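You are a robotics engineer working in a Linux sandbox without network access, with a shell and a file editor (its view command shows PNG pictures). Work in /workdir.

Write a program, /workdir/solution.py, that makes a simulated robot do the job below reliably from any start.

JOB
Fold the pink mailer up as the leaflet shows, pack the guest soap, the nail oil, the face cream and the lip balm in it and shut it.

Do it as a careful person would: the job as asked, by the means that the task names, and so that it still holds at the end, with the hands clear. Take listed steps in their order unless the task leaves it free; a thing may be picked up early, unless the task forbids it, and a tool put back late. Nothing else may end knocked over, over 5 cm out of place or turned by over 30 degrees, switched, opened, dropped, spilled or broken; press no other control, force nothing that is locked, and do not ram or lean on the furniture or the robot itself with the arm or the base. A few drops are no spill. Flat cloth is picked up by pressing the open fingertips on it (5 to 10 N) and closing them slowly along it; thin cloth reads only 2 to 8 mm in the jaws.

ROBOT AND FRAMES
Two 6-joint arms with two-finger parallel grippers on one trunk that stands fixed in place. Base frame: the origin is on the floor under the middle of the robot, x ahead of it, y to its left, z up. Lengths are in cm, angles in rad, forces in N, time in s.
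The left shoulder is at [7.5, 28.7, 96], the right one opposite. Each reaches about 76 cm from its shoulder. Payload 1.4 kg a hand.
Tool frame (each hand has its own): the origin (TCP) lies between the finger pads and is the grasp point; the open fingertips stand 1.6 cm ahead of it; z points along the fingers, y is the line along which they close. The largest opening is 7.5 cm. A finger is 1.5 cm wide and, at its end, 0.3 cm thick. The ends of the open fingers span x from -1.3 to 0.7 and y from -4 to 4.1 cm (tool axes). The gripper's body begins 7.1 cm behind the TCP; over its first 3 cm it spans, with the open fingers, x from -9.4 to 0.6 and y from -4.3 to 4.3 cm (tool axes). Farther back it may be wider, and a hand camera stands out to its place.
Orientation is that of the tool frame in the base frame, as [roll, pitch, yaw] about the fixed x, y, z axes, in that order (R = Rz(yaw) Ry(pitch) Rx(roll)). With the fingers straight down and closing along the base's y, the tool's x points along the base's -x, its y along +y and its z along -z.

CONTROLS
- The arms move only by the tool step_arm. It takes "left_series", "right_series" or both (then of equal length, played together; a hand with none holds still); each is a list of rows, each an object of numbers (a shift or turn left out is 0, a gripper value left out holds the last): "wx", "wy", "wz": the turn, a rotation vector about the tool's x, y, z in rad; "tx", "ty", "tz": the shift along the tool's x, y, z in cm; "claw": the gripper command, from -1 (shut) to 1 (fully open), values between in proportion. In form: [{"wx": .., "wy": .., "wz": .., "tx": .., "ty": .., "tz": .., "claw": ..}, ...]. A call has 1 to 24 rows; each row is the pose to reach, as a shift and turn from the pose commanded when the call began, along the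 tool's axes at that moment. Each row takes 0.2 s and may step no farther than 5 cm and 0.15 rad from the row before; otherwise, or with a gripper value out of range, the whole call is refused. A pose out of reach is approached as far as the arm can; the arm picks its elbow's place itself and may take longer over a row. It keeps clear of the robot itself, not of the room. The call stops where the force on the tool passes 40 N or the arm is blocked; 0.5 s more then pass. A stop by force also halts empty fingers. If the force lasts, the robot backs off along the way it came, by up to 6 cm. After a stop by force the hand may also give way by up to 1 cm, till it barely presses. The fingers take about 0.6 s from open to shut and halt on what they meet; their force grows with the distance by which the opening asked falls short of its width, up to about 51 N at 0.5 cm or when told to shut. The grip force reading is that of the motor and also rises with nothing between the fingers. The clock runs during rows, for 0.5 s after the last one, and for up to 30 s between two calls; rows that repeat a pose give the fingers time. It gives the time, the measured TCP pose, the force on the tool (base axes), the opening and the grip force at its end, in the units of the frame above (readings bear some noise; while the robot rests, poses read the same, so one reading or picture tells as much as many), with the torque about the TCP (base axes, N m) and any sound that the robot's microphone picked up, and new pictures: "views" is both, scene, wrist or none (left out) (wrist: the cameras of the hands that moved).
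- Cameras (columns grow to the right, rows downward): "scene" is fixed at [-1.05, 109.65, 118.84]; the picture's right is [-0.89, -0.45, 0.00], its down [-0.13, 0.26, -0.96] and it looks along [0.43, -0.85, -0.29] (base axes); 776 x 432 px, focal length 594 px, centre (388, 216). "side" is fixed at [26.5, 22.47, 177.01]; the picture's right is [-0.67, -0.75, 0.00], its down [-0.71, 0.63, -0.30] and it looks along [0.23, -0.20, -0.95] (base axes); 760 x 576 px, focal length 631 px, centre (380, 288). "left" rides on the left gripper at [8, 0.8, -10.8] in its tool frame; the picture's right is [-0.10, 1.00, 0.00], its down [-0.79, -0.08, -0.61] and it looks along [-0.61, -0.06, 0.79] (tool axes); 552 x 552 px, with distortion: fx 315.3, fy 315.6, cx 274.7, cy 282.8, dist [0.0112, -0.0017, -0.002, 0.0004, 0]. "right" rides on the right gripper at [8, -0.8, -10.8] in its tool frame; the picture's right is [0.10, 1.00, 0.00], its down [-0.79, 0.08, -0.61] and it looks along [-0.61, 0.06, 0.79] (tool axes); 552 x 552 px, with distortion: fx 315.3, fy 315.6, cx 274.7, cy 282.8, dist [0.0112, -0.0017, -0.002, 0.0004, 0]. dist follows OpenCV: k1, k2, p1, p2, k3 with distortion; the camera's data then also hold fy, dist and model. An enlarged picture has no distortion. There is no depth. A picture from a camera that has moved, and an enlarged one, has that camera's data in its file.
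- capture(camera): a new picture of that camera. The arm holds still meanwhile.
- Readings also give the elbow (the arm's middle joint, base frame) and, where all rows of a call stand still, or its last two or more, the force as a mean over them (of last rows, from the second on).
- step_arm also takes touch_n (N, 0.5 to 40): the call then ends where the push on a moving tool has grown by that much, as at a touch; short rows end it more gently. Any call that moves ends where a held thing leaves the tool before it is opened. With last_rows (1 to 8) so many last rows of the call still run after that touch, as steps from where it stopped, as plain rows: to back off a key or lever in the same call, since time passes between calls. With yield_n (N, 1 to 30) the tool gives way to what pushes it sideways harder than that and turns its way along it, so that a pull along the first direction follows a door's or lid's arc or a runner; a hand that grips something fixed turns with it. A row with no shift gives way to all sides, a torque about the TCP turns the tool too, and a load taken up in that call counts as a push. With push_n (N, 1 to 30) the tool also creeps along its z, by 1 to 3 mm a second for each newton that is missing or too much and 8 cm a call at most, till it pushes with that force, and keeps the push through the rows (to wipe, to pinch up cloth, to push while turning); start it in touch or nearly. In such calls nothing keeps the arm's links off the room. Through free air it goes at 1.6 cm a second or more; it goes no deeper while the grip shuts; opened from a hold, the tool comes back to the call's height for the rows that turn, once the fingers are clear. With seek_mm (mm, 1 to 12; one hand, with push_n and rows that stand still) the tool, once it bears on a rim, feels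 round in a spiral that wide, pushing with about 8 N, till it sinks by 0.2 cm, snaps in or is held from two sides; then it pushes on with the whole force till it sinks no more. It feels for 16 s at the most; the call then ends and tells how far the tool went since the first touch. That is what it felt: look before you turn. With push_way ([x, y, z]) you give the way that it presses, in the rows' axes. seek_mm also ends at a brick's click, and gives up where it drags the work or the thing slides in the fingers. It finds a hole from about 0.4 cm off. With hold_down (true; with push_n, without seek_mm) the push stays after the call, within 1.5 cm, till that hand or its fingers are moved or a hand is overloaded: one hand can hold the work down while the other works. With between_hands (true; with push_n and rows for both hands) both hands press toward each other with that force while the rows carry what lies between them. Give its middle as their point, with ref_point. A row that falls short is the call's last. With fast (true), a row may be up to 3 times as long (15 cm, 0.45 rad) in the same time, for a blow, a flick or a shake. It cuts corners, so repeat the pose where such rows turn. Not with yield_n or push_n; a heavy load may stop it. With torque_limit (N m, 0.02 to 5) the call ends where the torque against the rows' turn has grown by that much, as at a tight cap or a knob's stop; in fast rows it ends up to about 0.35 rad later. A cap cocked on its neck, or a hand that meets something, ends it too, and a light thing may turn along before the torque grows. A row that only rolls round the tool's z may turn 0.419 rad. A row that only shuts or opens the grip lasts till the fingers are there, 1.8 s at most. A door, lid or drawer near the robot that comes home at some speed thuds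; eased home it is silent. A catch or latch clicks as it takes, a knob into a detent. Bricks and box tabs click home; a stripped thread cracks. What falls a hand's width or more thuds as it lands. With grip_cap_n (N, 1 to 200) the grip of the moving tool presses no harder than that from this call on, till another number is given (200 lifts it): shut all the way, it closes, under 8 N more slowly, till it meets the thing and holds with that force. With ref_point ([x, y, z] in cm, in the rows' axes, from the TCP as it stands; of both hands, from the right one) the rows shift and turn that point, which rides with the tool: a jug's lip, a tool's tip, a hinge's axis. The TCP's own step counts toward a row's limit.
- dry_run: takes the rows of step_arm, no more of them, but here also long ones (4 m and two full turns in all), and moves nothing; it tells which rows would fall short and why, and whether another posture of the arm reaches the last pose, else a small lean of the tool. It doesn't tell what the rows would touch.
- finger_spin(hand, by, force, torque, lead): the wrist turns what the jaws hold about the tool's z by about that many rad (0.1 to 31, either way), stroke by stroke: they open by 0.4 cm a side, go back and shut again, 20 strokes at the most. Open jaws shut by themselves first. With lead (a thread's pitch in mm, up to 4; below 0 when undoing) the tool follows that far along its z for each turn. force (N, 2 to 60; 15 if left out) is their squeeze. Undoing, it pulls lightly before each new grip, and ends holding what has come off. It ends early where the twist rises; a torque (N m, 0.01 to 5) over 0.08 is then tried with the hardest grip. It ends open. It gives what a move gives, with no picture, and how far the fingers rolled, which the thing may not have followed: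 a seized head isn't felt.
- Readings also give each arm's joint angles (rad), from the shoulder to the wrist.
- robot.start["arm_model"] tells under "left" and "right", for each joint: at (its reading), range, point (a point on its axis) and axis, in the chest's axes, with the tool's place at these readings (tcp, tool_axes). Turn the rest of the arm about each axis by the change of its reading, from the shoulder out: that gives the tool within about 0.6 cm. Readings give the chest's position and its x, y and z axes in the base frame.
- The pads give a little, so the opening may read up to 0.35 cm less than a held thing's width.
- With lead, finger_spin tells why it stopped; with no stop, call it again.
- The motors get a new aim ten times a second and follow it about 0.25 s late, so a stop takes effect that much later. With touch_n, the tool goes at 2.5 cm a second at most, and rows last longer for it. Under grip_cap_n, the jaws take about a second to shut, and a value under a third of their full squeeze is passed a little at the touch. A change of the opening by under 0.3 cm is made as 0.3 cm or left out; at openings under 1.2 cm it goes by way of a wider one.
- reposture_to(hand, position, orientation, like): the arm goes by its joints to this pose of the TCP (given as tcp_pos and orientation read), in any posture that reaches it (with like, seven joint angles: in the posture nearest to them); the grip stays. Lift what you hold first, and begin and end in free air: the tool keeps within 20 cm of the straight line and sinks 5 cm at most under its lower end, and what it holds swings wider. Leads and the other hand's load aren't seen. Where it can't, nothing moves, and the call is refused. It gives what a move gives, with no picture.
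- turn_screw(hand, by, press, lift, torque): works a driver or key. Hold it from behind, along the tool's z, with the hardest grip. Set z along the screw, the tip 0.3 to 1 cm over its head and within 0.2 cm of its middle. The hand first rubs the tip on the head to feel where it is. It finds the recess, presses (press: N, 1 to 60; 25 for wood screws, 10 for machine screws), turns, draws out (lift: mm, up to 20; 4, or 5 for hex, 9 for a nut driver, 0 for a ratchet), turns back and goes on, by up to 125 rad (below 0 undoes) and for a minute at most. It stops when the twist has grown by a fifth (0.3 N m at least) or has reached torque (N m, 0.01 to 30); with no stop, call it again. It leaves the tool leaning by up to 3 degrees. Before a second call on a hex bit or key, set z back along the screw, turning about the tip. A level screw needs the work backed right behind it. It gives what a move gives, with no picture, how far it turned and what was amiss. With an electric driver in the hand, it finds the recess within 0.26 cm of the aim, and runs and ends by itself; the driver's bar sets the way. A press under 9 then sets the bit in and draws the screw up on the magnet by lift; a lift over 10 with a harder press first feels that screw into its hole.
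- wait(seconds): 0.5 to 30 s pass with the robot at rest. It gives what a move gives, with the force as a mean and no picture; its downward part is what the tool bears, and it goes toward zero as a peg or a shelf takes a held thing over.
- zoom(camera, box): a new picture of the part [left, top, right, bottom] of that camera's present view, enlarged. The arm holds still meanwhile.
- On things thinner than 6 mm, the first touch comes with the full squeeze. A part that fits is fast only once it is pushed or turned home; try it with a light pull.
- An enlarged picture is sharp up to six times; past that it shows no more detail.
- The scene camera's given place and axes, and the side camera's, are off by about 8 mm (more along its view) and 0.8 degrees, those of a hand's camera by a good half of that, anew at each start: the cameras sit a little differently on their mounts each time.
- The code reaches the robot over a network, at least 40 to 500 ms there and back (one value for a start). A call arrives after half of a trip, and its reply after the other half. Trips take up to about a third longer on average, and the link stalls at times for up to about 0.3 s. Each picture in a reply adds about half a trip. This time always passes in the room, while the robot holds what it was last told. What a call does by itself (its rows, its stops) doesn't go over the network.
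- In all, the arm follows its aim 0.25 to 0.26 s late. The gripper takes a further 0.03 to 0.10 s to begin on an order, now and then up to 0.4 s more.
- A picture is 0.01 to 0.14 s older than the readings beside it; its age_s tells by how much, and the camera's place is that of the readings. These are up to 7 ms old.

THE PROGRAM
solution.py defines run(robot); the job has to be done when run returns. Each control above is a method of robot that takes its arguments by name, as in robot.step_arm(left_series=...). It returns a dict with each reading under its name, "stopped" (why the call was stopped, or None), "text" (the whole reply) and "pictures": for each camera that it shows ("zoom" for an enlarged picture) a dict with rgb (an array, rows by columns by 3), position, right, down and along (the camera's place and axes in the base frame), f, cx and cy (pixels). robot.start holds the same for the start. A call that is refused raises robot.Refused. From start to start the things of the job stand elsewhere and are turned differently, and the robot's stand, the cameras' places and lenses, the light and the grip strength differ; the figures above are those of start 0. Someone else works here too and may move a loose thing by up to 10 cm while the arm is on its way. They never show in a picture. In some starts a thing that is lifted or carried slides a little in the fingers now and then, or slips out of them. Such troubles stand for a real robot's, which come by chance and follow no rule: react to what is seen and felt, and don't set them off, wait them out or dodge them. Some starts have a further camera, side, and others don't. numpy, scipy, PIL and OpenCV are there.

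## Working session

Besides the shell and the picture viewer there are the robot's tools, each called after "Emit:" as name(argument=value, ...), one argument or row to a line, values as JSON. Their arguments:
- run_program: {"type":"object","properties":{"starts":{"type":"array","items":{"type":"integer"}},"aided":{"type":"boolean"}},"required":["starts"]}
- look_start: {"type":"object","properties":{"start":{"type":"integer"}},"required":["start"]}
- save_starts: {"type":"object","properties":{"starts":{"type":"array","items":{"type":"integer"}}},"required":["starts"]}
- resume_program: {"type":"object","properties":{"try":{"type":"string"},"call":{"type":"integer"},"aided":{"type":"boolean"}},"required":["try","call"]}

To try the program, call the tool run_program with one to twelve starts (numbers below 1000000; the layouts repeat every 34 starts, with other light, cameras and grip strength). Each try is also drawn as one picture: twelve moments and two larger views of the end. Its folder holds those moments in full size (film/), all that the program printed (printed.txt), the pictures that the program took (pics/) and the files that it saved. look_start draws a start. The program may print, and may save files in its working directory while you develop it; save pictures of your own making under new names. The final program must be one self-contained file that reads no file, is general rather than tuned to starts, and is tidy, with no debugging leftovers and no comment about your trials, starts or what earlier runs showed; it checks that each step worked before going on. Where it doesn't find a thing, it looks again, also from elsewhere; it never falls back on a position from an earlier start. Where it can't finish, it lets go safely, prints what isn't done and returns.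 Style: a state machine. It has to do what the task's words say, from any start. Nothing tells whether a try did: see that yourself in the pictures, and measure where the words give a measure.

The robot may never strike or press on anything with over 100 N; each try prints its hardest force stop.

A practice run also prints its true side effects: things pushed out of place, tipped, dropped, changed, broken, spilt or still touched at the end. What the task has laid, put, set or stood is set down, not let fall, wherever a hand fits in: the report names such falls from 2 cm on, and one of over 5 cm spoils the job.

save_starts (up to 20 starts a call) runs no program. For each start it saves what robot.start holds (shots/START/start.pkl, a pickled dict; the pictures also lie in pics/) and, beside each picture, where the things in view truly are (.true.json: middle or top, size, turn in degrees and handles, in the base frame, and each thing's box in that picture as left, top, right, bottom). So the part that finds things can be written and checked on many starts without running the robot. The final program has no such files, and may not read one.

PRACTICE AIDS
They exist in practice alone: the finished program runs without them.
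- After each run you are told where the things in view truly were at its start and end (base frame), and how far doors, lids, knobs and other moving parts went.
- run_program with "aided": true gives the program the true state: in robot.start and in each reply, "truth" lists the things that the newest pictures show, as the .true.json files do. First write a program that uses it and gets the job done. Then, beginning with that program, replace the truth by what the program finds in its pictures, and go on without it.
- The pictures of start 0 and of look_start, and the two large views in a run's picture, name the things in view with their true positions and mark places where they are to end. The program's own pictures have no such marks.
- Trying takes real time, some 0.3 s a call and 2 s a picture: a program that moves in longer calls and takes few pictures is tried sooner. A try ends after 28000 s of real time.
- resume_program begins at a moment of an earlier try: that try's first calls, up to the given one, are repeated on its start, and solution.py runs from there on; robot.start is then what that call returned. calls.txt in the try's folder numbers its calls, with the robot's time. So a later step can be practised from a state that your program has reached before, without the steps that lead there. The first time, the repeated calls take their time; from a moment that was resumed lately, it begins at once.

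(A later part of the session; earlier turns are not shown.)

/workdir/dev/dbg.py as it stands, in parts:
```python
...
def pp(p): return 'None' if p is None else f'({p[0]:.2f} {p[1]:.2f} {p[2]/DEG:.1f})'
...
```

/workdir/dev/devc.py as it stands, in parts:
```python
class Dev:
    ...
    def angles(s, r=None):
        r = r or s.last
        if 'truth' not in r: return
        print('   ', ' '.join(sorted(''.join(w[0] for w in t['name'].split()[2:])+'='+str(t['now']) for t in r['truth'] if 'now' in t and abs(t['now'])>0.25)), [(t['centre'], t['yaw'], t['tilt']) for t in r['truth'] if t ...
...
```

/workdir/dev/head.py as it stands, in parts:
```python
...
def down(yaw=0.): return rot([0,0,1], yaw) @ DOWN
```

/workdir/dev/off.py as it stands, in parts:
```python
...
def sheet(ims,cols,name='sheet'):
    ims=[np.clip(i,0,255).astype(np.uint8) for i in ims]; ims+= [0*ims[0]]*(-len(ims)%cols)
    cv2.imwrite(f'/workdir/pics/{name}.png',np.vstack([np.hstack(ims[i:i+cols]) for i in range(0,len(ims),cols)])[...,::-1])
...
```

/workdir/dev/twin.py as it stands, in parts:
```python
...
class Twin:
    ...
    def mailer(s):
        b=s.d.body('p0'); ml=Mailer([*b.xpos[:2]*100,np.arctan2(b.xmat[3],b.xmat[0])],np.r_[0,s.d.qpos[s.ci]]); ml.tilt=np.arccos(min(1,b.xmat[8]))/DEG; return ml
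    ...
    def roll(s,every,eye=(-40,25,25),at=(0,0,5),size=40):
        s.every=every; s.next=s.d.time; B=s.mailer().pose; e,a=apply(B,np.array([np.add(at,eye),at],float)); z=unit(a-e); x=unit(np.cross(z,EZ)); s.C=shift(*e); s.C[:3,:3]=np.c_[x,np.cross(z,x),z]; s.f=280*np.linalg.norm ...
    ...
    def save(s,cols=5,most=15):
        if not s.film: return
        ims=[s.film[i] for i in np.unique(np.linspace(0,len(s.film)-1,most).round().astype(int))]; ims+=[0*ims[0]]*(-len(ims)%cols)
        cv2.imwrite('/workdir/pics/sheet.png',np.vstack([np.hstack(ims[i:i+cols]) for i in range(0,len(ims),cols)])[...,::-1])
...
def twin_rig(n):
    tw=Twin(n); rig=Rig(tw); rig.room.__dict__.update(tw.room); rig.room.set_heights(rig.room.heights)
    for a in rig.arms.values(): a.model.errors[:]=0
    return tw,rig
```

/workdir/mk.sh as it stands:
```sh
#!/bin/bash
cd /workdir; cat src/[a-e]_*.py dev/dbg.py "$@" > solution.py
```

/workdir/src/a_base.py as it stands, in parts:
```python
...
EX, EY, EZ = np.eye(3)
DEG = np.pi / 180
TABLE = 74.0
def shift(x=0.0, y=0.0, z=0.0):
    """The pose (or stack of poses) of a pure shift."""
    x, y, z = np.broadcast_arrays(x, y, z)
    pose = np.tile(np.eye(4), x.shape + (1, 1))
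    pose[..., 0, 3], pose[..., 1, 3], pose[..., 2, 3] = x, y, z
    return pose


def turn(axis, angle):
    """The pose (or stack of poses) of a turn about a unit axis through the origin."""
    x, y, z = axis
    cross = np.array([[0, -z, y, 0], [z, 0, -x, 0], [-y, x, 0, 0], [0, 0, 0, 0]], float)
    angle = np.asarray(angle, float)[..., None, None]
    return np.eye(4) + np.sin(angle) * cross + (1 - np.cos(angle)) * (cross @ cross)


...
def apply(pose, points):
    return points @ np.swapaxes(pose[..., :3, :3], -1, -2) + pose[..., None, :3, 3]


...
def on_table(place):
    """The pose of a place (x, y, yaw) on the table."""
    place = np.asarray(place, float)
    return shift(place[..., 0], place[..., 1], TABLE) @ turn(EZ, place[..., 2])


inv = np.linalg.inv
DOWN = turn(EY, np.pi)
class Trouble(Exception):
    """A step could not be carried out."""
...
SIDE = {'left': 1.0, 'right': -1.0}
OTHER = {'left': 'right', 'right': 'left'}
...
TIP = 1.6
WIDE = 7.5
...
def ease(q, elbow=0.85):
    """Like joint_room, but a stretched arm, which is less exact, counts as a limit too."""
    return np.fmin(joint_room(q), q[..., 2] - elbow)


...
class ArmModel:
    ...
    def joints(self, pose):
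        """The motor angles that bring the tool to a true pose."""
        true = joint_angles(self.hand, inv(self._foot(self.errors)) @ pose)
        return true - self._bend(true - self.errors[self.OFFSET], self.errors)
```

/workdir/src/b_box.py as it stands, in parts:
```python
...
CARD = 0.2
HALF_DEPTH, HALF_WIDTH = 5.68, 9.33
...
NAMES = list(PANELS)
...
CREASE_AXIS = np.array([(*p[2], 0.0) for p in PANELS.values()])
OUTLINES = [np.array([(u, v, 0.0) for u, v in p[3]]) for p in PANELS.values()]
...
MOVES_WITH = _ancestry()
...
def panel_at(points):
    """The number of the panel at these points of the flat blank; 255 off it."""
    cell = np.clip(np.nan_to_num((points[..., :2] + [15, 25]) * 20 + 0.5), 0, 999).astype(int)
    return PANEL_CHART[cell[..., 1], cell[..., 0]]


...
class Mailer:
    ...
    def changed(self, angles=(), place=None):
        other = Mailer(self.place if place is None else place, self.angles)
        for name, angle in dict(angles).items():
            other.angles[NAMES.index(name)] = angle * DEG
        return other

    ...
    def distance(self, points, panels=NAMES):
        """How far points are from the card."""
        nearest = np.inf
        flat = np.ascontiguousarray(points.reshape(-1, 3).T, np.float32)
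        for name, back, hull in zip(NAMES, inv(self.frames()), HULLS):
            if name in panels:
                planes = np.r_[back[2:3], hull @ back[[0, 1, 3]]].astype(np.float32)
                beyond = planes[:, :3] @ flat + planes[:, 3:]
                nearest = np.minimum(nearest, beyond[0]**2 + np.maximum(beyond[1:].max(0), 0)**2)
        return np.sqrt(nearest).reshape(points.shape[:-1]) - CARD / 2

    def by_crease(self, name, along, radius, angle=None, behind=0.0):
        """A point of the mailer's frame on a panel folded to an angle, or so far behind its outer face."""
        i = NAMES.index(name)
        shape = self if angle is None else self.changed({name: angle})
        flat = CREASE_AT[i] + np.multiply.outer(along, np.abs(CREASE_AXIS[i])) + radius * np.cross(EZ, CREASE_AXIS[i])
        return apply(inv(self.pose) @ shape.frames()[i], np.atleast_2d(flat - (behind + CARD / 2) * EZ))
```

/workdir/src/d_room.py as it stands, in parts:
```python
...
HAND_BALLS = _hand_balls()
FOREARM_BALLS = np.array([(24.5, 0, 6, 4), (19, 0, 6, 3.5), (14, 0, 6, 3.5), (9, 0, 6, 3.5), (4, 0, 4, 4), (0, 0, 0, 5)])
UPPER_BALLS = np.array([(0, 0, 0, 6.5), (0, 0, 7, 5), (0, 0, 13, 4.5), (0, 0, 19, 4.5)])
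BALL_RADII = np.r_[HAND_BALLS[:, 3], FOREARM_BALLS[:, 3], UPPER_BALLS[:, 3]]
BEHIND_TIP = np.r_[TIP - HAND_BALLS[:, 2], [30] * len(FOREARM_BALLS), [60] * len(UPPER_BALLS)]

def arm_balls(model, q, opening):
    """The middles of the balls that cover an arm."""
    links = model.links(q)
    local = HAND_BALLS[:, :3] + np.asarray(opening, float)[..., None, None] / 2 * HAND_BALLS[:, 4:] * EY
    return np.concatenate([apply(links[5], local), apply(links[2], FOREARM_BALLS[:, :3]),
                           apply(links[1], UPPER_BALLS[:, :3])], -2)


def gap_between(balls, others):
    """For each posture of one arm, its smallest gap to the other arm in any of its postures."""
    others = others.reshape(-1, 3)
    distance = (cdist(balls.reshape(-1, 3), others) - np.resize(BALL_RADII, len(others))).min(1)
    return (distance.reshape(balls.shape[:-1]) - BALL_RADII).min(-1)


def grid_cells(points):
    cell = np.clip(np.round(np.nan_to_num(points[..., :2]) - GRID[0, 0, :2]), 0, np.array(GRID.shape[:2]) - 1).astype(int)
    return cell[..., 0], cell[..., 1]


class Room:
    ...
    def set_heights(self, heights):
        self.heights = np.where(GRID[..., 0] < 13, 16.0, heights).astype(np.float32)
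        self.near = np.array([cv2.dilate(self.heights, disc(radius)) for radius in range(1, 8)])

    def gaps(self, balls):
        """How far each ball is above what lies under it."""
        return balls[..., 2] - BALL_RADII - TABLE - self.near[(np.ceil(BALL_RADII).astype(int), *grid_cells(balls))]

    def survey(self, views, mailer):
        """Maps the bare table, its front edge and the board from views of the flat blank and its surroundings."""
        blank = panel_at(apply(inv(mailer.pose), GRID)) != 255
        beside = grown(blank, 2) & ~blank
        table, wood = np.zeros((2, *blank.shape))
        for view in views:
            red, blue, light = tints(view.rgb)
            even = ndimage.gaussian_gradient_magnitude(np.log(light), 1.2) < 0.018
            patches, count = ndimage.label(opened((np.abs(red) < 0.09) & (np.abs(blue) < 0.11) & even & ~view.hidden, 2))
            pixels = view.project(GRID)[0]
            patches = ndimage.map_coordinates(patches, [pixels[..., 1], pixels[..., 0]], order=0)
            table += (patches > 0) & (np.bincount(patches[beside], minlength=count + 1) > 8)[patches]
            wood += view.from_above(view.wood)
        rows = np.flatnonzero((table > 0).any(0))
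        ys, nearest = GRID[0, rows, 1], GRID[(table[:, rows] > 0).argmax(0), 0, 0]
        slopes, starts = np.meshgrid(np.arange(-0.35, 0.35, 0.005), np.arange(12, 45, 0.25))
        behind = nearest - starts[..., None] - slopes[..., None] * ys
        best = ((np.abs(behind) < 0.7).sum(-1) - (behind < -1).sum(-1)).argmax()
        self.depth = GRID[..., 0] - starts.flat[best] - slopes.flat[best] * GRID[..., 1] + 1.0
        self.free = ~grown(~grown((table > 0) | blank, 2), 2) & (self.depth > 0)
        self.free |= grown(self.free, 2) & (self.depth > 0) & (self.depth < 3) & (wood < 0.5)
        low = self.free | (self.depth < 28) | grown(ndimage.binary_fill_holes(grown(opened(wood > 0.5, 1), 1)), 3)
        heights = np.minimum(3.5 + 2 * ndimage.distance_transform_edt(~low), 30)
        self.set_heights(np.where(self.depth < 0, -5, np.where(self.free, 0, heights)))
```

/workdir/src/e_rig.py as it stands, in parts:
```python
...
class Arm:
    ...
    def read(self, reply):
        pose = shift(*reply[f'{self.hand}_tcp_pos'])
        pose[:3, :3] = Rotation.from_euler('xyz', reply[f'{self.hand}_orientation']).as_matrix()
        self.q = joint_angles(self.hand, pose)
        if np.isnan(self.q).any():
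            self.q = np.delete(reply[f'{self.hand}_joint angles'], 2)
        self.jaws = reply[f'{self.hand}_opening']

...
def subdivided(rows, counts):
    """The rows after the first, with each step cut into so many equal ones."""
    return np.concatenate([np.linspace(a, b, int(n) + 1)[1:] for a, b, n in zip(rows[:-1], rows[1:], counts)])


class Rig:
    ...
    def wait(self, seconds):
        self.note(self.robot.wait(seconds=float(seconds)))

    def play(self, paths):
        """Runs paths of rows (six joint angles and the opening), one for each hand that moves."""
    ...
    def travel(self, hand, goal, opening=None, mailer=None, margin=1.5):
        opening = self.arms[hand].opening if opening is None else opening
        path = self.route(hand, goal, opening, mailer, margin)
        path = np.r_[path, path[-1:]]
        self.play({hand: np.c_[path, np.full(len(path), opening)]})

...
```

```bash
cd /workdir && cat > src/f_strokes.py <<'EOF'


# ---------------------------------------------------------------- strokes

def key_poses(keys, finger=0):
    """The tool poses of keys (u, v, z, heading, lean, pitch, twist, opening).

    A key places the middle between the fingertips, or with finger = 1 the outer and with -1 the inner
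    tip. The heading (degrees from v) tells which way is outward, the hand leans that way, pitches in
    the plane of its fingers and twists about its own axis.
    """
    u, v, z, opening = (keys[..., k] for k in (0, 1, 2, 7))
    heading, lean, pitch, twist = (keys[..., k] * DEG for k in range(3, 7))
    return (shift(u, v, z) @ turn(EZ, heading) @ turn(EX, -lean) @ shift(z=0.6 * np.abs(np.sin(pitch)))
            @ turn(EY, pitch) @ shift(0, -finger * opening / 2, TIP) @ turn(EZ, twist) @ DOWN)


def card_gaps(mailer, keys, finger=0, behind=1.5):
    """How far the hand, but for its fingertips, stays from the card; gaps near the tips count for more."""
    chosen = BEHIND_TIP[:len(HAND_BALLS)] > behind
    balls = hand_balls(mailer.pose @ key_poses(keys, finger), keys[..., 7])[..., chosen, :]
    worth = np.maximum(6 / BEHIND_TIP[:len(HAND_BALLS)][chosen], 1)
    return ((mailer.distance(balls) - HAND_BALLS[chosen, 3]) * worth).min(-1)


class Stroke:
    """Many ways for a hand to make one stroke on the mailer, each a series of keys."""

    def __init__(self, mailer, random, finger=0, held=True, count=400):
        self.mailer, self.random, self.finger, self.held, self.count = mailer, random, finger, held, count
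        self.keys = np.zeros((count, 0, 8))
        self.shapes, self.paces, self.dwells = [], [], []
        self.gaps, self.costs = np.full(count, 9.0), np.zeros(count)
        self.latest = dict(at=0, heading=0, lean=0, pitch=0, twist=self.either(0, 180), opening=0)

    def between(self, low, high):
        return self.random.uniform(low, high, self.count)

    def either(self, *values):
        return self.random.choice(values, self.count)

    def add(self, shape=(), pace=1.0, dwell=0.0, behind=1.5, **changes):
        """Adds a key that differs from the last by the changes; the creases in shape have moved by then."""
        self.latest.update(changes)
        at, *others = self.latest.values()
        key = np.column_stack([np.broadcast_to(at, (self.count, 3))] + [np.broadcast_to(x, self.count) for x in others])
        self.keys = np.concatenate([self.keys, key[:, None]], 1)
        self.shapes.append((self.shapes or [self.mailer])[-1].changed(shape))
        self.paces.append(pace)
        self.dwells.append(dwell)
        clear = self.gaps > 0
        self.gaps[clear] = np.minimum(self.gaps[clear], card_gaps(self.shapes[-1], key[clear], self.finger, behind))

    def rows(self, way):
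        """One way's keys, with enough between them for a row each."""
        keys = self.keys[way]
        change = np.abs(np.diff(keys, axis=0))
        size = np.max([np.linalg.norm(change[:, :3], axis=1), change[:, 3:7].max(1) / 6, change[:, 7] / 1.2], 0)
        rows = [keys[:1]]
        for k, count in enumerate(np.maximum(np.ceil(size / self.paces[1:]), 1)):
            rows += [subdivided(keys[k:k + 2], [count]), np.tile(keys[k + 1], (round(self.dwells[k + 1] * 5), 1))]
        return np.concatenate(rows)


def spot(u, v, z):
    return np.column_stack(np.broadcast_arrays(u, v, z))


def steps(first, last, most):
    """Evenly spaced values after the first, up to the last."""
    return np.linspace(first, last, int(np.ceil(abs(last - first) / most)) + 1)[1:]


def outward_heading(name):
    axis = CREASE_AXIS[NAMES.index(name)]
    return np.arctan2(axis[1], axis[0]) / DEG


def lifting(mailer, random, name, radius, along, angle, dwell=0.0):
    """A finger pad slides over the table against a flat panel's edge, drags it up and pushes it on."""
    stroke = Stroke(mailer, random, finger=1, count=120)
    along, pitch = stroke.between(*along) * stroke.either(-1, 1), stroke.between(-50, 50)
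    stroke.costs += np.abs(pitch) / 150

    def level(radius, z):
        return mailer.by_crease(name, along, radius, 0) * [1, 1, 0] + z * EZ

    stroke.add(at=level(radius + 1.2, 3.5), heading=outward_heading(name), lean=12, pitch=pitch, opening=WIDE)
    stroke.add(at=level(radius + 1.2, 0.5))
    stroke.add(at=level(radius + 1.0, -0.4), pace=0.5, behind=6)
    stroke.add(at=level(radius - 1.9, -0.4), pace=0.6, behind=6)
    for now in steps(0, angle, 20):
        at = mailer.by_crease(name, along, radius - np.interp(now, [20, 70], [1.7, 1.3]), now)
        stroke.add({name: now}, at=at, pace=0.7, behind=6, dwell=dwell * (now == angle))
    for now in steps(angle, rest_angle(angle, dwell) - 15, 25):
        stroke.add({name: now + 15}, at=mailer.by_crease(name, along, radius - 1.0, now) + 0.5 * EZ, behind=6)
    stroke.add(at=mailer.by_crease(name, along, radius + 1.5, now) + EZ, behind=6)
    stroke.add(at=mailer.by_crease(name, along, radius + 1.5, now) + 3 * EZ, behind=6, pace=1.5)
    return stroke


def rest_angle(angle, dwell):
    """Where a crease springs back to after it was held at an angle for so long."""
    return (0.66 - 0.12 * np.exp(-dwell / 7)) * (angle - 12)


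def raising_back(mailer, random, angle, dwell):
    """The shut fingers go under the tuck, along the lid to the back wall, and push that over."""
    stroke = Stroke(mailer, random, count=1500)
    along, heading, twist = stroke.between(-6, 6), stroke.between(-55, 55), stroke.either(0, 180) + stroke.between(-15, 15)
    lean, last_lean = stroke.between(62, 72), stroke.between(35, 65)
    stroke.costs += np.abs(heading) / 200

    def under(radius, now, behind=0.3):
        return mailer.by_crease('back', along, radius, now, behind)

    stroke.add(at=spot(29.5, along, 5), heading=heading - 90, lean=60, twist=twist)
    stroke.add(at=spot(29, along, 0.75))
    stroke.add(at=spot(25.5, along, 0.75), behind=4.5)
    for radius, now in ((19, 15), (15, 31), (11, 45), (7.5, 53), (4.4, 58)):
        stroke.add({'back': now}, at=under(radius, now), lean=lean, behind=4.5)
    for now in steps(58, angle, 18):
        stroke.add({'back': now}, at=under(4.4, now), lean=lean + (last_lean - lean) * (now - 58) / (angle - 58),
                   pace=0.6, dwell=dwell * (now == angle))
    rest = rest_angle(angle, dwell)
    for now in steps(angle, rest - 5, 25):
        stroke.add({'back': now}, at=under(4.4, now), pace=0.7)
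    stroke.add(at=under(6, rest - 5, 4))
    return stroke


def pinching_front(mailer, random):
    """The fingers take the standing front wall from above."""
    stroke = Stroke(mailer, random, held=False, count=80)
    along, pitch = stroke.between(2.2, 6) * stroke.either(-1, 1), stroke.between(-45, 45)
    stroke.costs += np.abs(pitch) / 100 + np.abs(along) / 30
    stroke.add(at=mailer.by_crease('front', along, 8.5, behind=-0.1), heading=90, lean=90 - mailer['front'], pitch=pitch, opening=3.5)
    stroke.add(at=mailer.by_crease('front', along, 3.2, behind=-0.1))
    stroke.add(opening=0, behind=3.5, dwell=0.4)
    return stroke
EOF
cat > src/g_plan.py <<'EOF'


# ---------------------------------------------------------------- planning

HOLD_OPENING, HOLD_DEPTH = 3.5, 2.3


def worth(margins):
    """Rates margins that are scaled so that 1 is plenty; any that is used up rules a choice out."""
    margins = np.nan_to_num(np.array(np.broadcast_arrays(*margins)), nan=-1.0)
    return np.where(margins.min(0) > 0, -(np.maximum(1 - margins, 0)**2).sum(0), -np.inf)


class Plan:
    """A hand and a way for a stroke, and the key at which the other hand holds the card down."""

    def __init__(self, score, place, hand, way, hold):
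        self.score, self.place, self.hand, self.way, self.hold = score, place, hand, way, hold


class Planner:
    """Chooses among the ways of one stroke, wherever the mailer lies."""

    def __init__(self, rig, stroke):
        self.rig, self.stroke = rig, stroke
        self.ways = np.flatnonzero(stroke.gaps > 0)
        self.ways = self.ways[np.argsort(-np.minimum(stroke.gaps[self.ways], 1.0), kind='stable')[:150]]
        self.poses = key_poses(stroke.keys[self.ways], stroke.finger)
        if stroke.held:
            self._find_holds()

    def _find_holds(self, count=14000):
        """Keys with both fingertips on card that stays flat, and the hand clear of what moves."""
        random, shapes = self.rig.random, self.stroke.shapes
        flat = ~(MOVES_WITH & (np.abs([shape.angles for shape in shapes]).max(0) > 8 * DEG)).any(1)
        keys = random.uniform([-11, -21, CARD, -180, 0, -56, 0, HOLD_OPENING],
                              [22, 21, CARD, 180, 0, 30, 0, HOLD_OPENING], (8 * count, 8))
        across = np.c_[-np.sin(keys[:, 3] * DEG), np.cos(keys[:, 3] * DEG)]
        for x, y in itertools.product((-1.2, 1.2), (-2.6, 2.6)):
            on_card = np.isin(panel_at(keys[:, :2] + y * across + x * across[:, ::-1] * [1, -1]), np.flatnonzero(flat))
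            keys, across = keys[on_card], across[on_card]
        keys, gaps = keys[:count], 9.0
        for shape in shapes[::2]:
            gaps = np.minimum(gaps, card_gaps(shape, keys, panels=np.array(NAMES)[~flat], behind=0.5))
            keys, gaps = keys[gaps > 0.3], gaps[gaps > 0.3]
        self.holds, self.hold_gaps, self.hold_poses = keys[:3000], gaps[:3000], key_poses(keys[:3000])

    def _room_gaps(self, balls):
        """Gaps to the room; the fingers may touch the bare table."""
        gaps = self.rig.room.gaps(balls)
        bare = gaps >= balls[..., 2] - BALL_RADII - TABLE - 0.01
        return np.where(bare & (BEHIND_TIP < 6), 9.0, gaps).min(-1)

    def _workers(self, hand, place, most):
        """The best ways for a hand on its own: their scores, numbers and balls."""
        model, stroke = self.rig.arms[hand].model, self.stroke
        q = model.joints(on_table(place) @ self.poses)
        room = ease(q).min(1)
        rows = np.flatnonzero((room > 0.02) & (np.abs(np.diff(q, axis=1)).max((1, 2)) < 1.5))
        ways = self.ways[rows]
        balls = arm_balls(model, q[rows], stroke.keys[ways, :, 7])
        scores = worth([room[rows] / 0.2, self._room_gaps(balls).min(1) / 1.5, stroke.gaps[ways] / 1.2]) - stroke.costs[ways]
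        return [(scores[k], ways[k], balls[k]) for k in np.argsort(-scores)[:most] if np.isfinite(scores[k])]

    def _holders(self, hand, place, most):
        model = self.rig.arms[hand].model
        poses = on_table(place) @ self.hold_poses
        room = ease(model.joints(shift(z=-HOLD_DEPTH) @ poses), 0.6)
        rows = np.flatnonzero(room > 0.02)
        rows = rows[np.argsort(-np.minimum(room[rows], 0.2), kind='stable')[:most]]
        balls = arm_balls(model, model.joints(poses[rows]), HOLD_OPENING)
        scores = worth([room[rows] / 0.3, self._room_gaps(balls) / 1.5, self.hold_gaps[rows] / 2.5])
        off_base = np.maximum(np.abs(self.holds[rows, :2]) - [HALF_DEPTH, HALF_WIDTH], 0).max(1)
        return scores - off_base / 40, self.holds[rows], balls

    def plan(self, place, effort=12):
        """The best plan with the mailer at a place, or None."""
        best = None
        for hand in SIDE:
            workers = self._workers(hand, place, effort)
            if workers and self.stroke.held:
                hold_scores, holds, hold_balls = self._holders(OTHER[hand], place, 25 * effort)
            for score, way, balls in workers:
                hold = None
                if self.stroke.held:
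                    if not len(holds):
                        break
                    scores = hold_scores + worth([(gap_between(hold_balls, balls[1::2]) - 1.2) / 3])
                    score, hold = score + scores.max(), holds[scores.argmax()]
                if np.isfinite(score) and (best is None or score > best.score):
                    best = Plan(score, place, hand, way, hold)
        return best
EOF
python - <<'EOF'
s=open('/workdir/src/d_room.py').read()
s=s.replace('''def arm_balls(model, q, opening):
    """The middles of the balls that cover an arm."""
    links = model.links(q)
    local = HAND_BALLS[:, :3] + np.asarray(opening, float)[..., None, None] / 2 * HAND_BALLS[:, 4:] * EY
    return np.concatenate([apply(links[5], local), apply(links[2], FOREARM_BALLS[:, :3]),''','''def hand_balls(pose, opening):
    return apply(pose, HAND_BALLS[:, :3] + np.asarray(opening, float)[..., None, None] / 2 * HAND_BALLS[:, 4:] * EY)


def arm_balls(model, q, opening):
    """The middles of the balls that cover an arm."""
    links = model.links(q)
    return np.concatenate([hand_balls(links[5], opening), apply(links[2], FOREARM_BALLS[:, :3]),''')
open('/workdir/src/d_room.py','w').write(s)
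s=open('/workdir/src/f_strokes.py').read()
s=s.replace("def card_gaps(mailer, keys, finger=0, behind=1.5):","def card_gaps(mailer, keys, finger=0, behind=1.5, panels=NAMES):").replace("((mailer.distance(balls) - HAND_BALLS[chosen, 3]) * worth)","((mailer.distance(balls, panels) - HAND_BALLS[chosen, 3]) * weight)").replace("    worth = np.maximum(6","    weight = np.maximum(6")
open('/workdir/src/f_strokes.py','w').write(s)
EOF
sed -i 's/\[a-e\]_/[a-j]_/' mk.sh dev/off.py
cat > dev/t0.py <<'EOF'
exec(open('/workdir/dev/off.py').read()); exec(open('/workdir/dev/twin.py').read())
def fmap(rig,st,places=((34,8),(40,8),(46,8),(40,18),(46,25)),yaws=range(-120,150,20)):
    t=time.time(); P=Planner(rig,st); print('ways',(st.gaps>0).sum(),'/',st.count,'holds',len(getattr(P,'holds',[])),f'{time.time()-t:.1f}s'); t=time.time()
    print('        ',' '.join(f'{y:5d}' for y in yaws))
    for x,y in places:
        ps=[P.plan(np.array([x,y,a*DEG]),4) for a in yaws]; print(f'{x:3d} {y:3d} ',' '.join('    -' if p is None else f'{p.hand[0]}{-p.score:4.2f}' for p in ps))
    print(f'{time.time()-t:.1f}s')
EOF
cat > dev/t1.py <<'EOF'
exec(open('/workdir/dev/t0.py').read())
tw,rig=twin_rig(4); m=tw.mailer(); R=rig.random
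fmap(rig,lifting(m,R,'front',5.75,(2.2,7),155,10))
m=m.changed({'front':88})
fmap(rig,pinching_front(m,R))
fmap(rig,lifting(m,R,'tuck',5.15,(0,4.5),55))
fmap(rig,raising_back(m.changed({'tuck':20}),R,150,10))
EOF
python dev/t1.py
```

```text
ways 101 / 120 holds 3000 0.9s
          -120  -100   -80   -60   -40   -20     0    20    40    60    80   100   120   140Traceback (most recent call last):
  File "/workdir/dev/t1.py", line 3, in <module>
    fmap(rig,lifting(m,R,'front',5.75,(2.2,7),155,10))
    ~~~~^^^^^^^^^^^^^^^^^^^^^^^^^^^^^^^^^^^^^^^^^^^^^^
  File "<string>", line 6, in fmap
  File "<string>", line 80, in plan
  File "<string>", line 62, in _workers
  File "<string>", line 50, in _room_gaps
  File "<string>", line 60, in gaps
IndexError: index 7 is out of bounds for axis 0 with size 7
```

```bash
cd /workdir && sed -i 's/for radius in range(1, 8)\])/for radius in range(1, 9)])/' src/d_room.py && python dev/t1.py
```

```text
ways 101 / 120 holds 3000 0.8s
          -120  -100   -80   -60   -40   -20     0    20    40    60    80   100   120   140
 34   8      -     -     -     -     -     -     -     -     -     -     -     -     -     -
 40   8      -     -     -     -     -     -     -     -     -     -     -     -     -     -
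 46   8      -     -     -     -     -     -     -     -     -     -     -     -     -     -
 40  18      -     -     -     -     -     -     -     -     -     -     -     -     -     -
 46  25      -     -     -     -     -     -     -     -     -     -     -     -     -     -
1.0s
ways 56 / 80 holds 0 0.0s
          -120  -100   -80   -60   -40   -20     0    20    40    60    80   100   120   140
 34   8      -     -     -     -     -     -     -     -     -     -     -     -     -     -
 40   8      -     -     -     -     -     -     -     -     -     -     -     -     -     -
 46   8      -     -     -     -     -     -     -     -     -     -     -     -     -     -
 40  18      -     -     -     -     -     -     -     -     -     -     -     -     -     -
 46  25      -     -     -     -     -     -     -     -     -     -     -     -     -     -
0.2s
ways 106 / 120 holds 3000 0.5s
          -120  -100   -80   -60   -40   -20     0    20    40    60    80   100   120   140
 34   8      -     -     -     -     -     -     -     -     -     -     -     -     -     -
 40   8      -     -     -     -     -     -     -     -     -     -     -     -     -     -
 46   8      -     -     -     -     -     -     -     -     -     -     -     -     -     -
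 40  18      -     -     -     -     -     -     -     -     -     -     -     -     -     -
 46  25      -     -     -     -     -     -     -     -     -     -     -     -     -     -
0.5s
ways 346 / 1500 holds 541 0.8s
          -120  -100   -80   -60   -40   -20     0    20    40    60    80   100   120   140
 34   8      -     -     -     -     -     -     -     -     -     -     -     -     -     -
 40   8      -     -     -     -     -     -     -     -     -     -     -     -     -     -
 46   8      -     -     -     -     -     -     -     -     -     -     -     -     -     -
 40  18      -     -     -     -     -     -     -     -     -     -     -     -     -     -
 46  25      -     -     -     -     -     -     -     -     -     -     -     -     -     -
0.9s
```

```bash
cd /workdir && sed -i 's/for radius in range(1, 9)\])/for radius in range(1, 8)])/; s/UPPER_BALLS = np.array(\[(0, 0, 0, 6.5), (0, 0, 7, 5)/UPPER_BALLS = np.array([(0, 0, 0, 6), (0, 0, 7, 5)/' src/d_room.py && python - <<'EOF'
s=open('/workdir/src/d_room.py').read()
s=s.replace('''        return balls[..., 2] - BALL_RADII - TABLE - self.near[(np.ceil(BALL_RADII).astype(int), *grid_cells(balls))]''','''        under = self.near[(np.ceil(BALL_RADII).astype(int), *grid_cells(balls))]
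        return np.where(BEHIND_TIP > 30, np.inf, balls[..., 2] - BALL_RADII - TABLE - under)''')
open('/workdir/src/d_room.py','w').write(s)
EOF
python dev/t1.py
```

```text
ways 101 / 120 holds 3000 0.6s
          -120  -100   -80   -60   -40   -20     0    20    40    60    80   100   120   140
 34   8  l0.20 l0.20 l0.09 l0.06     - l0.29 l0.11 l0.07 r0.38 r0.14 r0.20 r0.15 r0.08 l0.27
 40   8  l0.07 l0.14 l0.09 l0.09 l0.06     - r0.19 r0.07 r0.05 r0.17 r0.17 r0.11 r0.12 r0.12
 46   8  l0.07 l0.14 l0.17 l0.07 l0.08 l0.07 l0.15 r0.05 l0.36 r0.41 r0.29 r0.13 r0.13 r0.18
 40  18  l0.07 l0.09 l0.07 l0.07 l0.08 l0.06 l0.22 l1.31 l0.60 l0.88 l0.37 r0.18 r0.16 r0.18
 46  25  l0.25 l0.20 l0.04 l0.02 l0.07 l0.05 l0.16 l0.22 l0.73 l0.93 l0.32 l0.97 r0.83 r0.38
9.3s
ways 56 / 80 holds 0 0.0s
          -120  -100   -80   -60   -40   -20     0    20    40    60    80   100   120   140
 34   8  l0.17 l0.17 l0.18 l0.17 l0.18 l0.18 l0.18 r0.17 r0.17 r0.17 l0.18 l0.18 l0.17 l0.17
 40   8  l0.17 l0.17 l0.17 l0.17 l0.17 l0.17 r0.17 r0.17 r0.17 r0.17 l0.18 l0.18 l0.18 l0.17
 46   8  l0.17 l0.17 l0.17 l0.17 l0.17 l0.17 l0.18 l0.18 l0.18 r0.17 l0.18 l0.36 l0.20 r0.36
 40  18  l0.17 l0.17 l0.17 l0.17 l0.17 l0.17 l0.18 l0.18 l0.18 l0.18 l0.18 l0.18 l0.18 l0.17
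 46  25  l0.17 l0.17 l0.17 l0.17 l0.17 l0.17 l0.17 l0.18 l0.18 l0.18 l0.18 l0.18 l0.18 l0.18
0.2s
ways 106 / 120 holds 3000 0.5s
          -120  -100   -80   -60   -40   -20     0    20    40    60    80   100   120   140
 34   8      - r0.14     -     - r0.19     -     - l0.49 l0.12 l0.01 l0.00 l0.00 l0.02     -
 40   8  r0.04 r0.25     - r0.94 r0.28     -     -     - l0.26 l0.05 l0.00 l0.00 l0.00     -
 46   8  r0.05     -     - r0.20     -     -     -     -     - l0.14 l0.02 l0.00 l0.00 l0.01
 40  18      - r0.04 r0.31 r0.14 r0.31     -     -     - l0.62 l0.12 l0.01 l0.00 l0.00 l0.02
 46  25  r0.00 r0.00 r0.12 r0.23     -     -     -     -     -     - l0.35 l0.10 l0.00 l0.00
3.0s
ways 346 / 1500 holds 541 0.8s
          -120  -100   -80   -60   -40   -20     0    20    40    60    80   100   120   140
 34   8      -     -     -     -     -     -     -     -     -     - l1.26     -     -     -
 40   8      -     -     -     -     -     -     -     -     -     - l0.87 l0.79 l0.63     -
 46   8      -     -     -     -     -     -     -     -     -     - l1.95 l0.85 l0.56     -
 40  18      -     -     -     -     -     -     -     -     -     -     - l0.93 l0.64     -
 46  25  r1.21     -     -     -     -     -     -     -     -     -     -     - l0.95     -
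1.7s
```

```bash
cd /workdir && python - <<'EOF'
s=open('/workdir/src/d_room.py').read()
s=s.replace('''    def survey(self''','''    def conflicts(self, mailer, places, margin):
        """For each place, how many points of the mailer would meet something there or lack the table's support."""
        points = apply(on_table(places) @ inv(mailer.pose), mailer.points()[::5])
        base = apply(on_table(places), OUTLINES[0])
        meets = points[..., 2] < TABLE + 1.2 * self.near[(margin - 1, *grid_cells(points))] - 1
        return meets.sum(-1) + 20 * (self.depth[grid_cells(base)] < margin).sum(-1)

    def survey(self''')
open('/workdir/src/d_room.py','w').write(s)
s=open('/workdir/src/g_plan.py').read()
s=s.replace('''        rows = np.flatnonzero(room > 0.02)
        rows = rows[np''','''        rows = np.flatnonzero((room > 0.02) & (self.rig.room.depth[grid_cells(poses[:, :3, 3])] > 3))
        rows = rows[np''')
s+='''
    def other_places(self, wanted=15):
        """Plans with the mailer moved to where there is room for it, the best first."""
        mailer, random = self.stroke.mailer, self.rig.random
        places = random.uniform([26, -4, -130 * DEG], [54, 36, 150 * DEG], (5000, 3))
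        places = places[self.rig.room.conflicts(mailer, places, 3) == 0]
        costs = (np.abs(places[:, 2] - mailer.place[2]) / 5 + np.abs(places[:, 2] - 40 * DEG) / 8
                 + np.linalg.norm(places[:, :2] - mailer.place[:2], axis=1) / 150
                 + np.linalg.norm(places[:, :2] - [34, 4], axis=1) / 80)
        plans = []
        for k in np.argsort(costs + random.uniform(0, 0.3, len(costs)))[:900]:
            plan = self.plan(places[k], 4)
            if plan is not None:
                plans.append((plan.score - costs[k], plan))
                if sum(plan.score > -0.6 for _, plan in plans) + len(plans) / 5 > wanted:
                    break
        return [plan for _, plan in sorted(plans, key=lambda entry: -entry[0])]
'''
open('/workdir/src/g_plan.py','w').write(s)
EOF
cat > src/h_bench.py <<'EOF'


# ---------------------------------------------------------------- working on the mailer

PARKED = {'left': np.array([-0.7, -0.25, 1.7, 1.3, np.pi / 2, 0]), 'right': np.array([-0.2, -0.25, 1.7, 1.3, np.pi / 2, 0])}


class Bench:
    """Carries out strokes on the mailer and keeps track of it."""

    def __init__(self, rig):
        self.rig = rig
        self.mailer = None
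        self.holder = None

    def follow(self, hand, poses, openings):
        q = self.rig.arms[hand].model.joints(poses)
        self.rig.play({hand: np.c_[q, np.broadcast_to(openings, len(q))]})

    def approach(self, hand, poses, openings):
        """Brings a hand to the first of these poses, with the other hand out of the way of them all."""
        arm, other = self.rig.arms[hand], self.rig.arms[OTHER[hand]]
        q = arm.model.joints(poses)
        if self.holder == hand:
            self.let_go()
        if self.holder is None and gap_between(arm_balls(arm.model, q, openings), other.balls()).min() < 6:
            self.rig.travel(other.hand, PARKED[other.hand], mailer=self.mailer)
        self.rig.travel(hand, q[0], np.ravel(openings)[0], self.mailer)

    def hold(self, hand, key):
        poses = shift(z=np.r_[3.0, 2.0, 1.0, steps(1.0, -HOLD_DEPTH, 0.6)]) @ self.mailer.pose @ key_poses(key)
        self.approach(hand, poses, HOLD_OPENING)
        self.holder = hand
        self.follow(hand, poses[1:], HOLD_OPENING)

    def let_go(self):
        if self.holder is not None:
            arm, self.holder = self.rig.arms[self.holder], None
            self.follow(arm.hand, shift(z=steps(0, HOLD_DEPTH + 3, 1.0)) @ arm.aimed_pose, arm.opening)

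    def make(self, stroke, plan):
        keys = stroke.rows(plan.way)
        poses = self.mailer.pose @ key_poses(keys, stroke.finger)
        self.let_go()
        if plan.hold is not None:
            self.hold(OTHER[plan.hand], plan.hold)
        self.approach(plan.hand, poses, keys[:, 7])
        self.follow(plan.hand, poses[1:], keys[1:, 7])
        self.mailer = stroke.shapes[-1].changed(place=self.mailer.place)

    def slide_paths(self, goal):
        """Series of places over which the mailer gets to a goal without meeting anything."""
        room, start = self.rig.room, self.mailer.place
        allowed = room.conflicts(self.mailer, start, 2)
        for attempt in range(120):
            stops = np.linspace(start, goal, 4)
            stops[1:3] += self.rig.random.normal(0, min(attempt / 40, 1), (2, 3)) * [5, 7, 0.25]
            size = np.linalg.norm(np.diff(stops, axis=0) * [1, 1, 20], axis=1)
            path = subdivided(stops, np.ceil(size / 1.5))
            if (room.conflicts(self.mailer, path, 2) <= allowed * (np.arange(len(path)) < 3)).all():
                yield path

    def carry(self, goals):
        """Takes the mailer by its front wall to the first of the goals that can be reached."""
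        self.let_go()
        stroke = pinching_front(self.mailer, self.rig.random)
        ways = np.flatnonzero(stroke.gaps > 0)
        grips = key_poses(stroke.keys[ways])
        for goal in goals:
            for path in itertools.islice(self.slide_paths(goal), 3):
                places = shift(z=0.4) @ on_table(np.r_[[self.mailer.place], path])
                poses = np.concatenate([places[0] @ grips[:, :1], places[::3] @ grips[:, -1:], places[-1] @ grips[:, :1]], 1)
                choices = []
                for hand, arm in self.rig.arms.items():
                    q = arm.model.joints(poses)
                    gaps = self.rig.room.gaps(arm_balls(arm.model, q, 0)).min((1, 2))
                    smooth = 1.5 - np.abs(np.diff(q, axis=1)).max((1, 2))
                    scores = worth([ease(q).min(1) / 0.2, gaps / 1.5, smooth]) - stroke.costs[ways]
                    choices.append((scores.max(), hand, ways[scores.argmax()]))
                score, hand, way = max(choices)
                if np.isfinite(score):
                    keys = stroke.rows(way)
                    taking, leaving = key_poses(keys), keys[::-1]
                    poses = np.r_[self.mailer.pose @ taking, places @ taking[-1], on_table(goal) @ key_poses(leaving)]
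                    openings = np.r_[keys[:, 7], np.zeros(len(places)), leaving[:, 7]]
                    self.approach(hand, poses, openings)
                    self.follow(hand, poses[1:], openings[1:])
                    self.mailer = self.mailer.changed(place=goal)
                    return
        raise Trouble('the mailer cannot be carried to a better place')

    def perform(self, design, *details):
        """Makes a stroke, after moving the mailer if the hands cannot work well where it is."""
        for least in (-0.9, -1.6, -np.inf):
            stroke = design(self.mailer, self.rig.random, *details)
            planner = Planner(self.rig, stroke)
            plan = planner.plan(self.mailer.place)
            if plan is None or plan.score < least:
                goals = [other.place for other in planner.other_places() if plan is None or other.score > plan.score + 0.4]
                if goals:
                    self.carry(goals)
                    self.look()
                    continue
            if plan is not None:
                return self.make(stroke, plan)
        raise Trouble('the hands cannot get at the mailer')
EOF
cat >> dev/t0.py <<'EOF'
def bench_for(n,angles={},place=None):
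    tw,rig=twin_rig(n); b=Bench(rig); tw.put(tw.mailer().changed(angles,None if place is None else np.array(place)*[1,1,DEG])); tw.wait(1); b.mailer=tw.mailer()
    def look(*a): b.mailer=tw.mailer(); tw.say()
    b.look=look; mk=b.make
    def make(st,p): print('   plan',p.hand,round(p.score,2),st.keys[p.way][[0,-2],3:7].round().tolist(),'hold',None if p.hold is None else p.hold[[0,1,3,5]].round()); b.before(); mk(st,p)
    b.make=make; b.before=lambda:0
    for h in SIDE: rig.travel(h,PARKED[h])
    return tw,rig,b
EOF
cat > dev/t2.py <<'EOF'
exec(open('/workdir/dev/t0.py').read())
tw,rig,b=bench_for(int(sys.argv[1]))
b.perform(lifting,'front',5.75,(2.2,7),155,10); b.look()
P=Planner(rig,raising_back(b.mailer.changed({'tuck':20}),rig.random,150,10)); ps=P.other_places(); print([(pp(p.place),round(p.score,2)) for p in ps[:4]]); b.carry([p.place for p in ps]); b.look()
b.perform(lifting,'tuck',5.15,(0,4.5),55); b.look()
b.before=lambda: tw.roll(1.5,(0,-45,15),(8,0,6),55)
b.perform(raising_back,150,10); b.look(); tw.save(5,20)
EOF
time python dev/t2.py 4
```

```text
   plan left -0.4 [[90.0, 12.0, 48.0, 180.0], [90.0, 12.0, 48.0, 180.0]] hold [  6.  -7.  75. -43.]
  40.4  (42.74 14.87 -5.7) tilt 0 front=85
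[('(49.49 1.28 116.4)', np.float64(-0.48)), ('(50.47 14.89 110.7)', np.float64(-0.55)), ('(51.15 14.75 113.8)', np.float64(-0.55)), ('(48.89 18.61 120.5)', np.float64(-0.54))]Traceback (most recent call last):
  File "/workdir/dev/t2.py", line 4, in <module>
    P=Planner(rig,raising_back(b.mailer.changed({'tuck':20}),rig.random,150,10)); ps=P.other_places(); print([(pp(p.place),round(p.score,2)) for p in ps[:4]]); b.carry([p.place for p in ps]); b.look()
                                                                                                                                                                ~~~~~~~^^^^^^^^^^^^^^^^^^^^^^^
  File "<string>", line 90, in carry
Trouble: the mailer cannot be carried to a better place

real	0m15.559s
user	0m15.756s
sys	0m0.725s
```

```bash
cd /workdir && python - <<'EOF'
s=open('/workdir/src/g_plan.py').read()
s=s.replace('''        self.ways = np.flatnonzero(stroke.gaps > 0)
        self.ways = self.ways[np.argsort(-np.minimum(stroke.gaps[self.ways], 1.0), kind='stable')[:150]]
''','''        merits = worth([stroke.gaps / 1.2]) - stroke.costs
        self.ways = np.argsort(-merits)[:min(np.isfinite(merits).sum(), 3000)]
''')
s=s.replace('''        q = model.joints(on_table(place) @ self.poses)
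        room = ease(q).min(1)
        rows = np.flatnonzero((room > 0.02) & (np.abs(np.diff(q, axis=1)).max((1, 2)) < 1.5))
        ways = self.ways[rows]
''','''        left = np.arange(len(self.ways))
        for key in (0, -1, len(stroke.shapes) // 3, 2 * len(stroke.shapes) // 3):
            left = left[ease(model.joints(on_table(place) @ self.poses[left, key])) > 0.04]
        q = model.joints(on_table(place) @ self.poses[left[:20 * most]])
        room = ease(q).min(1)
        rows = np.flatnonzero((room > 0.03) & (np.abs(np.diff(q, axis=1)).max((1, 2)) < 1.5))
        ways = self.ways[left[rows]]
''')
open('/workdir/src/g_plan.py','w').write(s)
s=open('/workdir/src/f_strokes.py').read()
a=s.index('    stroke = Stroke(mailer, random, count=1500)'); b=s.index('    rest = rest_angle(angle, dwell)')
s=s[:a]+'''    stroke = Stroke(mailer, random, count=12000)
    side, flip = stroke.either(-1, 1), stroke.either(0, 180)
    entry, middle, last = (np.array([side * stroke.between(*along), side * stroke.between(*heading) - 90,
                                     stroke.between(*lean), flip + stroke.between(-twist, twist)])
                           for along, heading, lean, twist in (((0, 5), (0, 85), (56, 60), 8),
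                                                               ((-3, 7.5), (0, 60), (62, 76), 30),
                                                               ((-3, 7.5), (0, 85), (35, 65), 20)))
    last[0] = middle[0]

    def under(grip, radius, now, behind=0.3, z=None):
        at = mailer.by_crease('back', grip[0], radius, now, behind)
        return dict(at=at if z is None else at * [1, 1, 0] + z * EZ, heading=grip[1], lean=grip[2], twist=grip[3])

    stroke.add(**under(entry, 23, 0, z=4.5))
    stroke.add(**under(entry, 23, 0, z=0.75))
    stroke.add(**under(entry, 20, 0, z=0.75), behind=4.5)
    for radius, now in ((19, 15), (16, 32), (12, 48), (8, 58), (4.4, 64)):
        stroke.add({'back': now}, **under(entry + (middle - entry) * min(now / 48, 1), radius, now), behind=4.5)
    for now in steps(64, angle, 18):
        stroke.add({'back': now}, **under(middle + (last - middle) * (now - 64) / (angle - 64), 4.4, now),
                   pace=0.6, dwell=dwell * (now == angle))
'''+s[b:]
s=s.replace("stroke.add({'back': now}, at=under(4.4, now), pace=0.7)","stroke.add({'back': now}, **under(middle + (last - middle) * (now - 64) / (angle - 64), 4.4, now), pace=0.7)").replace("stroke.add(at=under(6, rest - 5, 4))","stroke.add(at=mailer.by_crease('back', last[0], 6, rest - 5, 4))")
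s=s.replace('''    return ((mailer.distance(balls, panels) - HAND_BALLS[chosen, 3]) * weight).min(-1)''','''    distance = np.minimum(mailer.distance(balls, panels), np.where(weight > 1, np.inf, balls[..., 2] - TABLE))
    return ((distance - HAND_BALLS[chosen, 3]) * weight).min(-1)''').replace("stays from the card; gaps","stays from card and table; gaps")
open('/workdir/src/f_strokes.py','w').write(s)
EOF
cat > dev/t1.py <<'EOF'
exec(open('/workdir/dev/t0.py').read())
tw,rig=twin_rig(4); m=tw.mailer(); R=rig.random
m=m.changed({'front':88})
t=time.time(); st=raising_back(m.changed({'tuck':20}),R,150,10); print(time.time()-t)
fmap(rig,st)
st.held=False; fmap(rig,st)
EOF
python dev/t1.py
```

```text
1.0528466701507568
ways 2854 / 12000 holds 454 0.7s
          -120  -100   -80   -60   -40   -20     0    20    40    60    80   100   120   140
 34   8      -     -     -     -     -     -     -     - l0.44 l0.92 l1.06     -     -     -
 40   8      -     -     -     -     -     -     -     - l1.25 l1.01     -     -     - l1.46
 46   8      -     -     -     -     -     -     -     -     - l1.16     -     - l0.34 l0.46
 40  18      -     -     -     - r0.51     -     -     -     - l0.69     -     -     - l1.25
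 46  25  r0.61     -     - r1.02     -     -     -     -     -     -     -     - l0.61     -
2.2s
ways 2854 / 12000 holds 0 0.0s
          -120  -100   -80   -60   -40   -20     0    20    40    60    80   100   120   140
 34   8      -     -     -     -     -     -     -     - l0.21 l0.49 l0.20 l0.26 l0.31     -
 40   8      -     -     -     -     -     -     -     - l0.96 l0.15 l0.24 l0.13 l0.27 l0.74
 46   8      -     -     -     -     -     -     -     -     - l0.15 l0.15 l0.08 l0.09 l0.23
 40  18      -     -     -     - r0.30     -     -     -     - l0.15 l0.15 l0.14 l0.25 l0.85
 46  25  r0.11 r0.23 r0.20 r0.26     -     -     -     -     -     -     - l0.16 l0.17     -
1.6s
```

```bash
cd /workdir && python - <<'EOF'
s=open('/workdir/src/g_plan.py').read()
a=s.index('    def _find_holds'); b=s.index('    def _room_gaps')
s=s[:a]+'''    def _some_holds(self):
        """Keys with both fingertips on card that stays flat, each followed by the hand's gap to what moves."""
        shapes = sorted(self.stroke.shapes, key=lambda shape: -shape.angles.sum())
        flat = ~(MOVES_WITH & (np.abs([shape.angles for shape in shapes]).max(0) > 8 * DEG)).any(1)
        keys = self.rig.random.uniform([-11, -21, CARD, -180, 0, -56, 0, HOLD_OPENING, 9],
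                                       [22, 21, CARD, 180, 0, 30, 0, HOLD_OPENING, 9], (20000, 9))
        for x, y in itertools.product((-1.0, 1.0), (-2.4, 2.4)):
            corner = keys[:, 0] + 1j * keys[:, 1] + complex(x, y) * np.exp(1j * keys[:, 3] * DEG)
            keys = keys[np.isin(panel_at(np.c_[corner.real, corner.imag]), np.flatnonzero(flat))]
        for shape in shapes[::2] + shapes[-1:]:
            keys[:, 8] = np.minimum(keys[:, 8], card_gaps(shape, keys, panels=np.array(NAMES)[~flat], behind=0.5))
            keys = keys[keys[:, 8] > 0.3]
        return keys

'''+s[b:]
s=s.replace('''        if stroke.held:
            self._find_holds()
''','''        holds = np.zeros((0, 9))
        for _ in range(30):
            if stroke.held and len(holds) < 3000:
                holds = np.r_[holds, self._some_holds()]
        self.holds, self.hold_gaps, self.hold_poses = holds[:, :8], holds[:, 8], key_poses(holds)
''')
open('/workdir/src/g_plan.py','w').write(s)
s=open('/workdir/src/h_bench.py').read()
s=s.replace('''        for goal in goals:
            for path in itertools.islice(self.slide_paths(goal), 3):
''','''        for share, goal in itertools.product((1.0, 0.55), goals[:6]):
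            for path in itertools.islice(self.slide_paths(goal), 3):
                path = path[:int(np.ceil(share * len(path)))]
''').replace("on_table(goal) @ key_poses(leaving)","on_table(path[-1]) @ key_poses(leaving)").replace("self.mailer.changed(place=goal)","self.mailer.changed(place=path[-1])").replace("to the first of the goals that can be reached.","to the first of the goals that can be reached, else part of the way.").replace("(-0.9, -1.6, -np.inf)","(-0.9, -1.2, -1.6, -np.inf, -np.inf)")
open('/workdir/src/h_bench.py','w').write(s)
s=open('/workdir/src/b_box.py').read()
s=s.replace('''        nearest = np.inf
        flat = np.ascontiguousarray(points.reshape(-1, 3).T, np.float32)
''','''        flat = np.ascontiguousarray(points.reshape(-1, 3).T, np.float32)
        nearest = np.full(flat.shape[1], np.inf, np.float32)
''')
open('/workdir/src/b_box.py','w').write(s)
EOF
python dev/t1.py | head -8; time python dev/t2.py 4
```

```text
1.2096309661865234
ways 2854 / 12000 holds 3125 1.6s
          -120  -100   -80   -60   -40   -20     0    20    40    60    80   100   120   140
 34   8      -     -     -     -     -     -     -     - l0.50 l0.78 l0.63 l1.34     -     -
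 40   8      -     -     -     -     -     -     -     - l1.38 l0.65 l1.45     -     - l1.52
 46   8      -     -     -     -     -     -     -     -     - l0.89 l1.97 l1.18 l0.32 l0.48
 40  18      -     -     -     - r0.55     -     -     -     - l0.62 l1.95     -     - l1.21
 46  25  r0.33     - r1.34 r0.83     -     -     -     -     -     -     - l2.06 l0.55     -
   plan left -0.39 [[90.0, 12.0, 48.0, 180.0], [90.0, 12.0, 48.0, 180.0]] hold [  4.  -8. 111. -33.]
  40.6  (42.60 14.77 -6.4) tilt 0 front=86
[('(51.54 15.10 122.1)', np.float64(-0.28)), ('(52.28 17.95 119.5)', np.float64(-0.29)), ('(51.56 18.93 123.1)', np.float64(-0.28)), ('(50.44 20.06 130.5)', np.float64(-0.3))]Traceback (most recent call last):
  File "/workdir/dev/t2.py", line 4, in <module>
    P=Planner(rig,raising_back(b.mailer.changed({'tuck':20}),rig.random,150,10)); ps=P.other_places(); print([(pp(p.place),round(p.score,2)) for p in ps[:4]]); b.carry([p.place for p in ps]); b.look()
                                                                                                                                                                ~~~~~~~^^^^^^^^^^^^^^^^^^^^^^^
  File "<string>", line 91, in carry
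Trouble: the mailer cannot be carried to a better place

real	0m18.208s
user	0m19.490s
sys	0m0.447s
```

```bash
cd /workdir && cat > dev/t3.py <<'EOF'
exec(open('/workdir/dev/t0.py').read())
ims=[]
for n in (4,5,12,15,18,20):
    tw,rig=twin_rig(n); m=tw.mailer(); H=rig.room.heights
    im=cv2.applyColorMap(np.clip((H+5)*7,0,255).astype(np.uint8),cv2.COLORMAP_VIRIDIS)[...,::-1].copy(); im[H==0]=160
    im[grid_cells(m.points())]=(255,150,170)
    im=cv2.resize(im[::-1,::-1],None,fx=3,fy=3,interpolation=0); cv2.putText(im,f'{n} edge {-rig.room.depth[0,70]:.0f} conf {[int(rig.room.conflicts(m,m.place,k)) for k in (1,2,3)]}',(5,15),0,.5,(0,0,0)); ims.append(im)
sheet(ims,3)
EOF
python dev/t3.py
```

```text
(no output)
```

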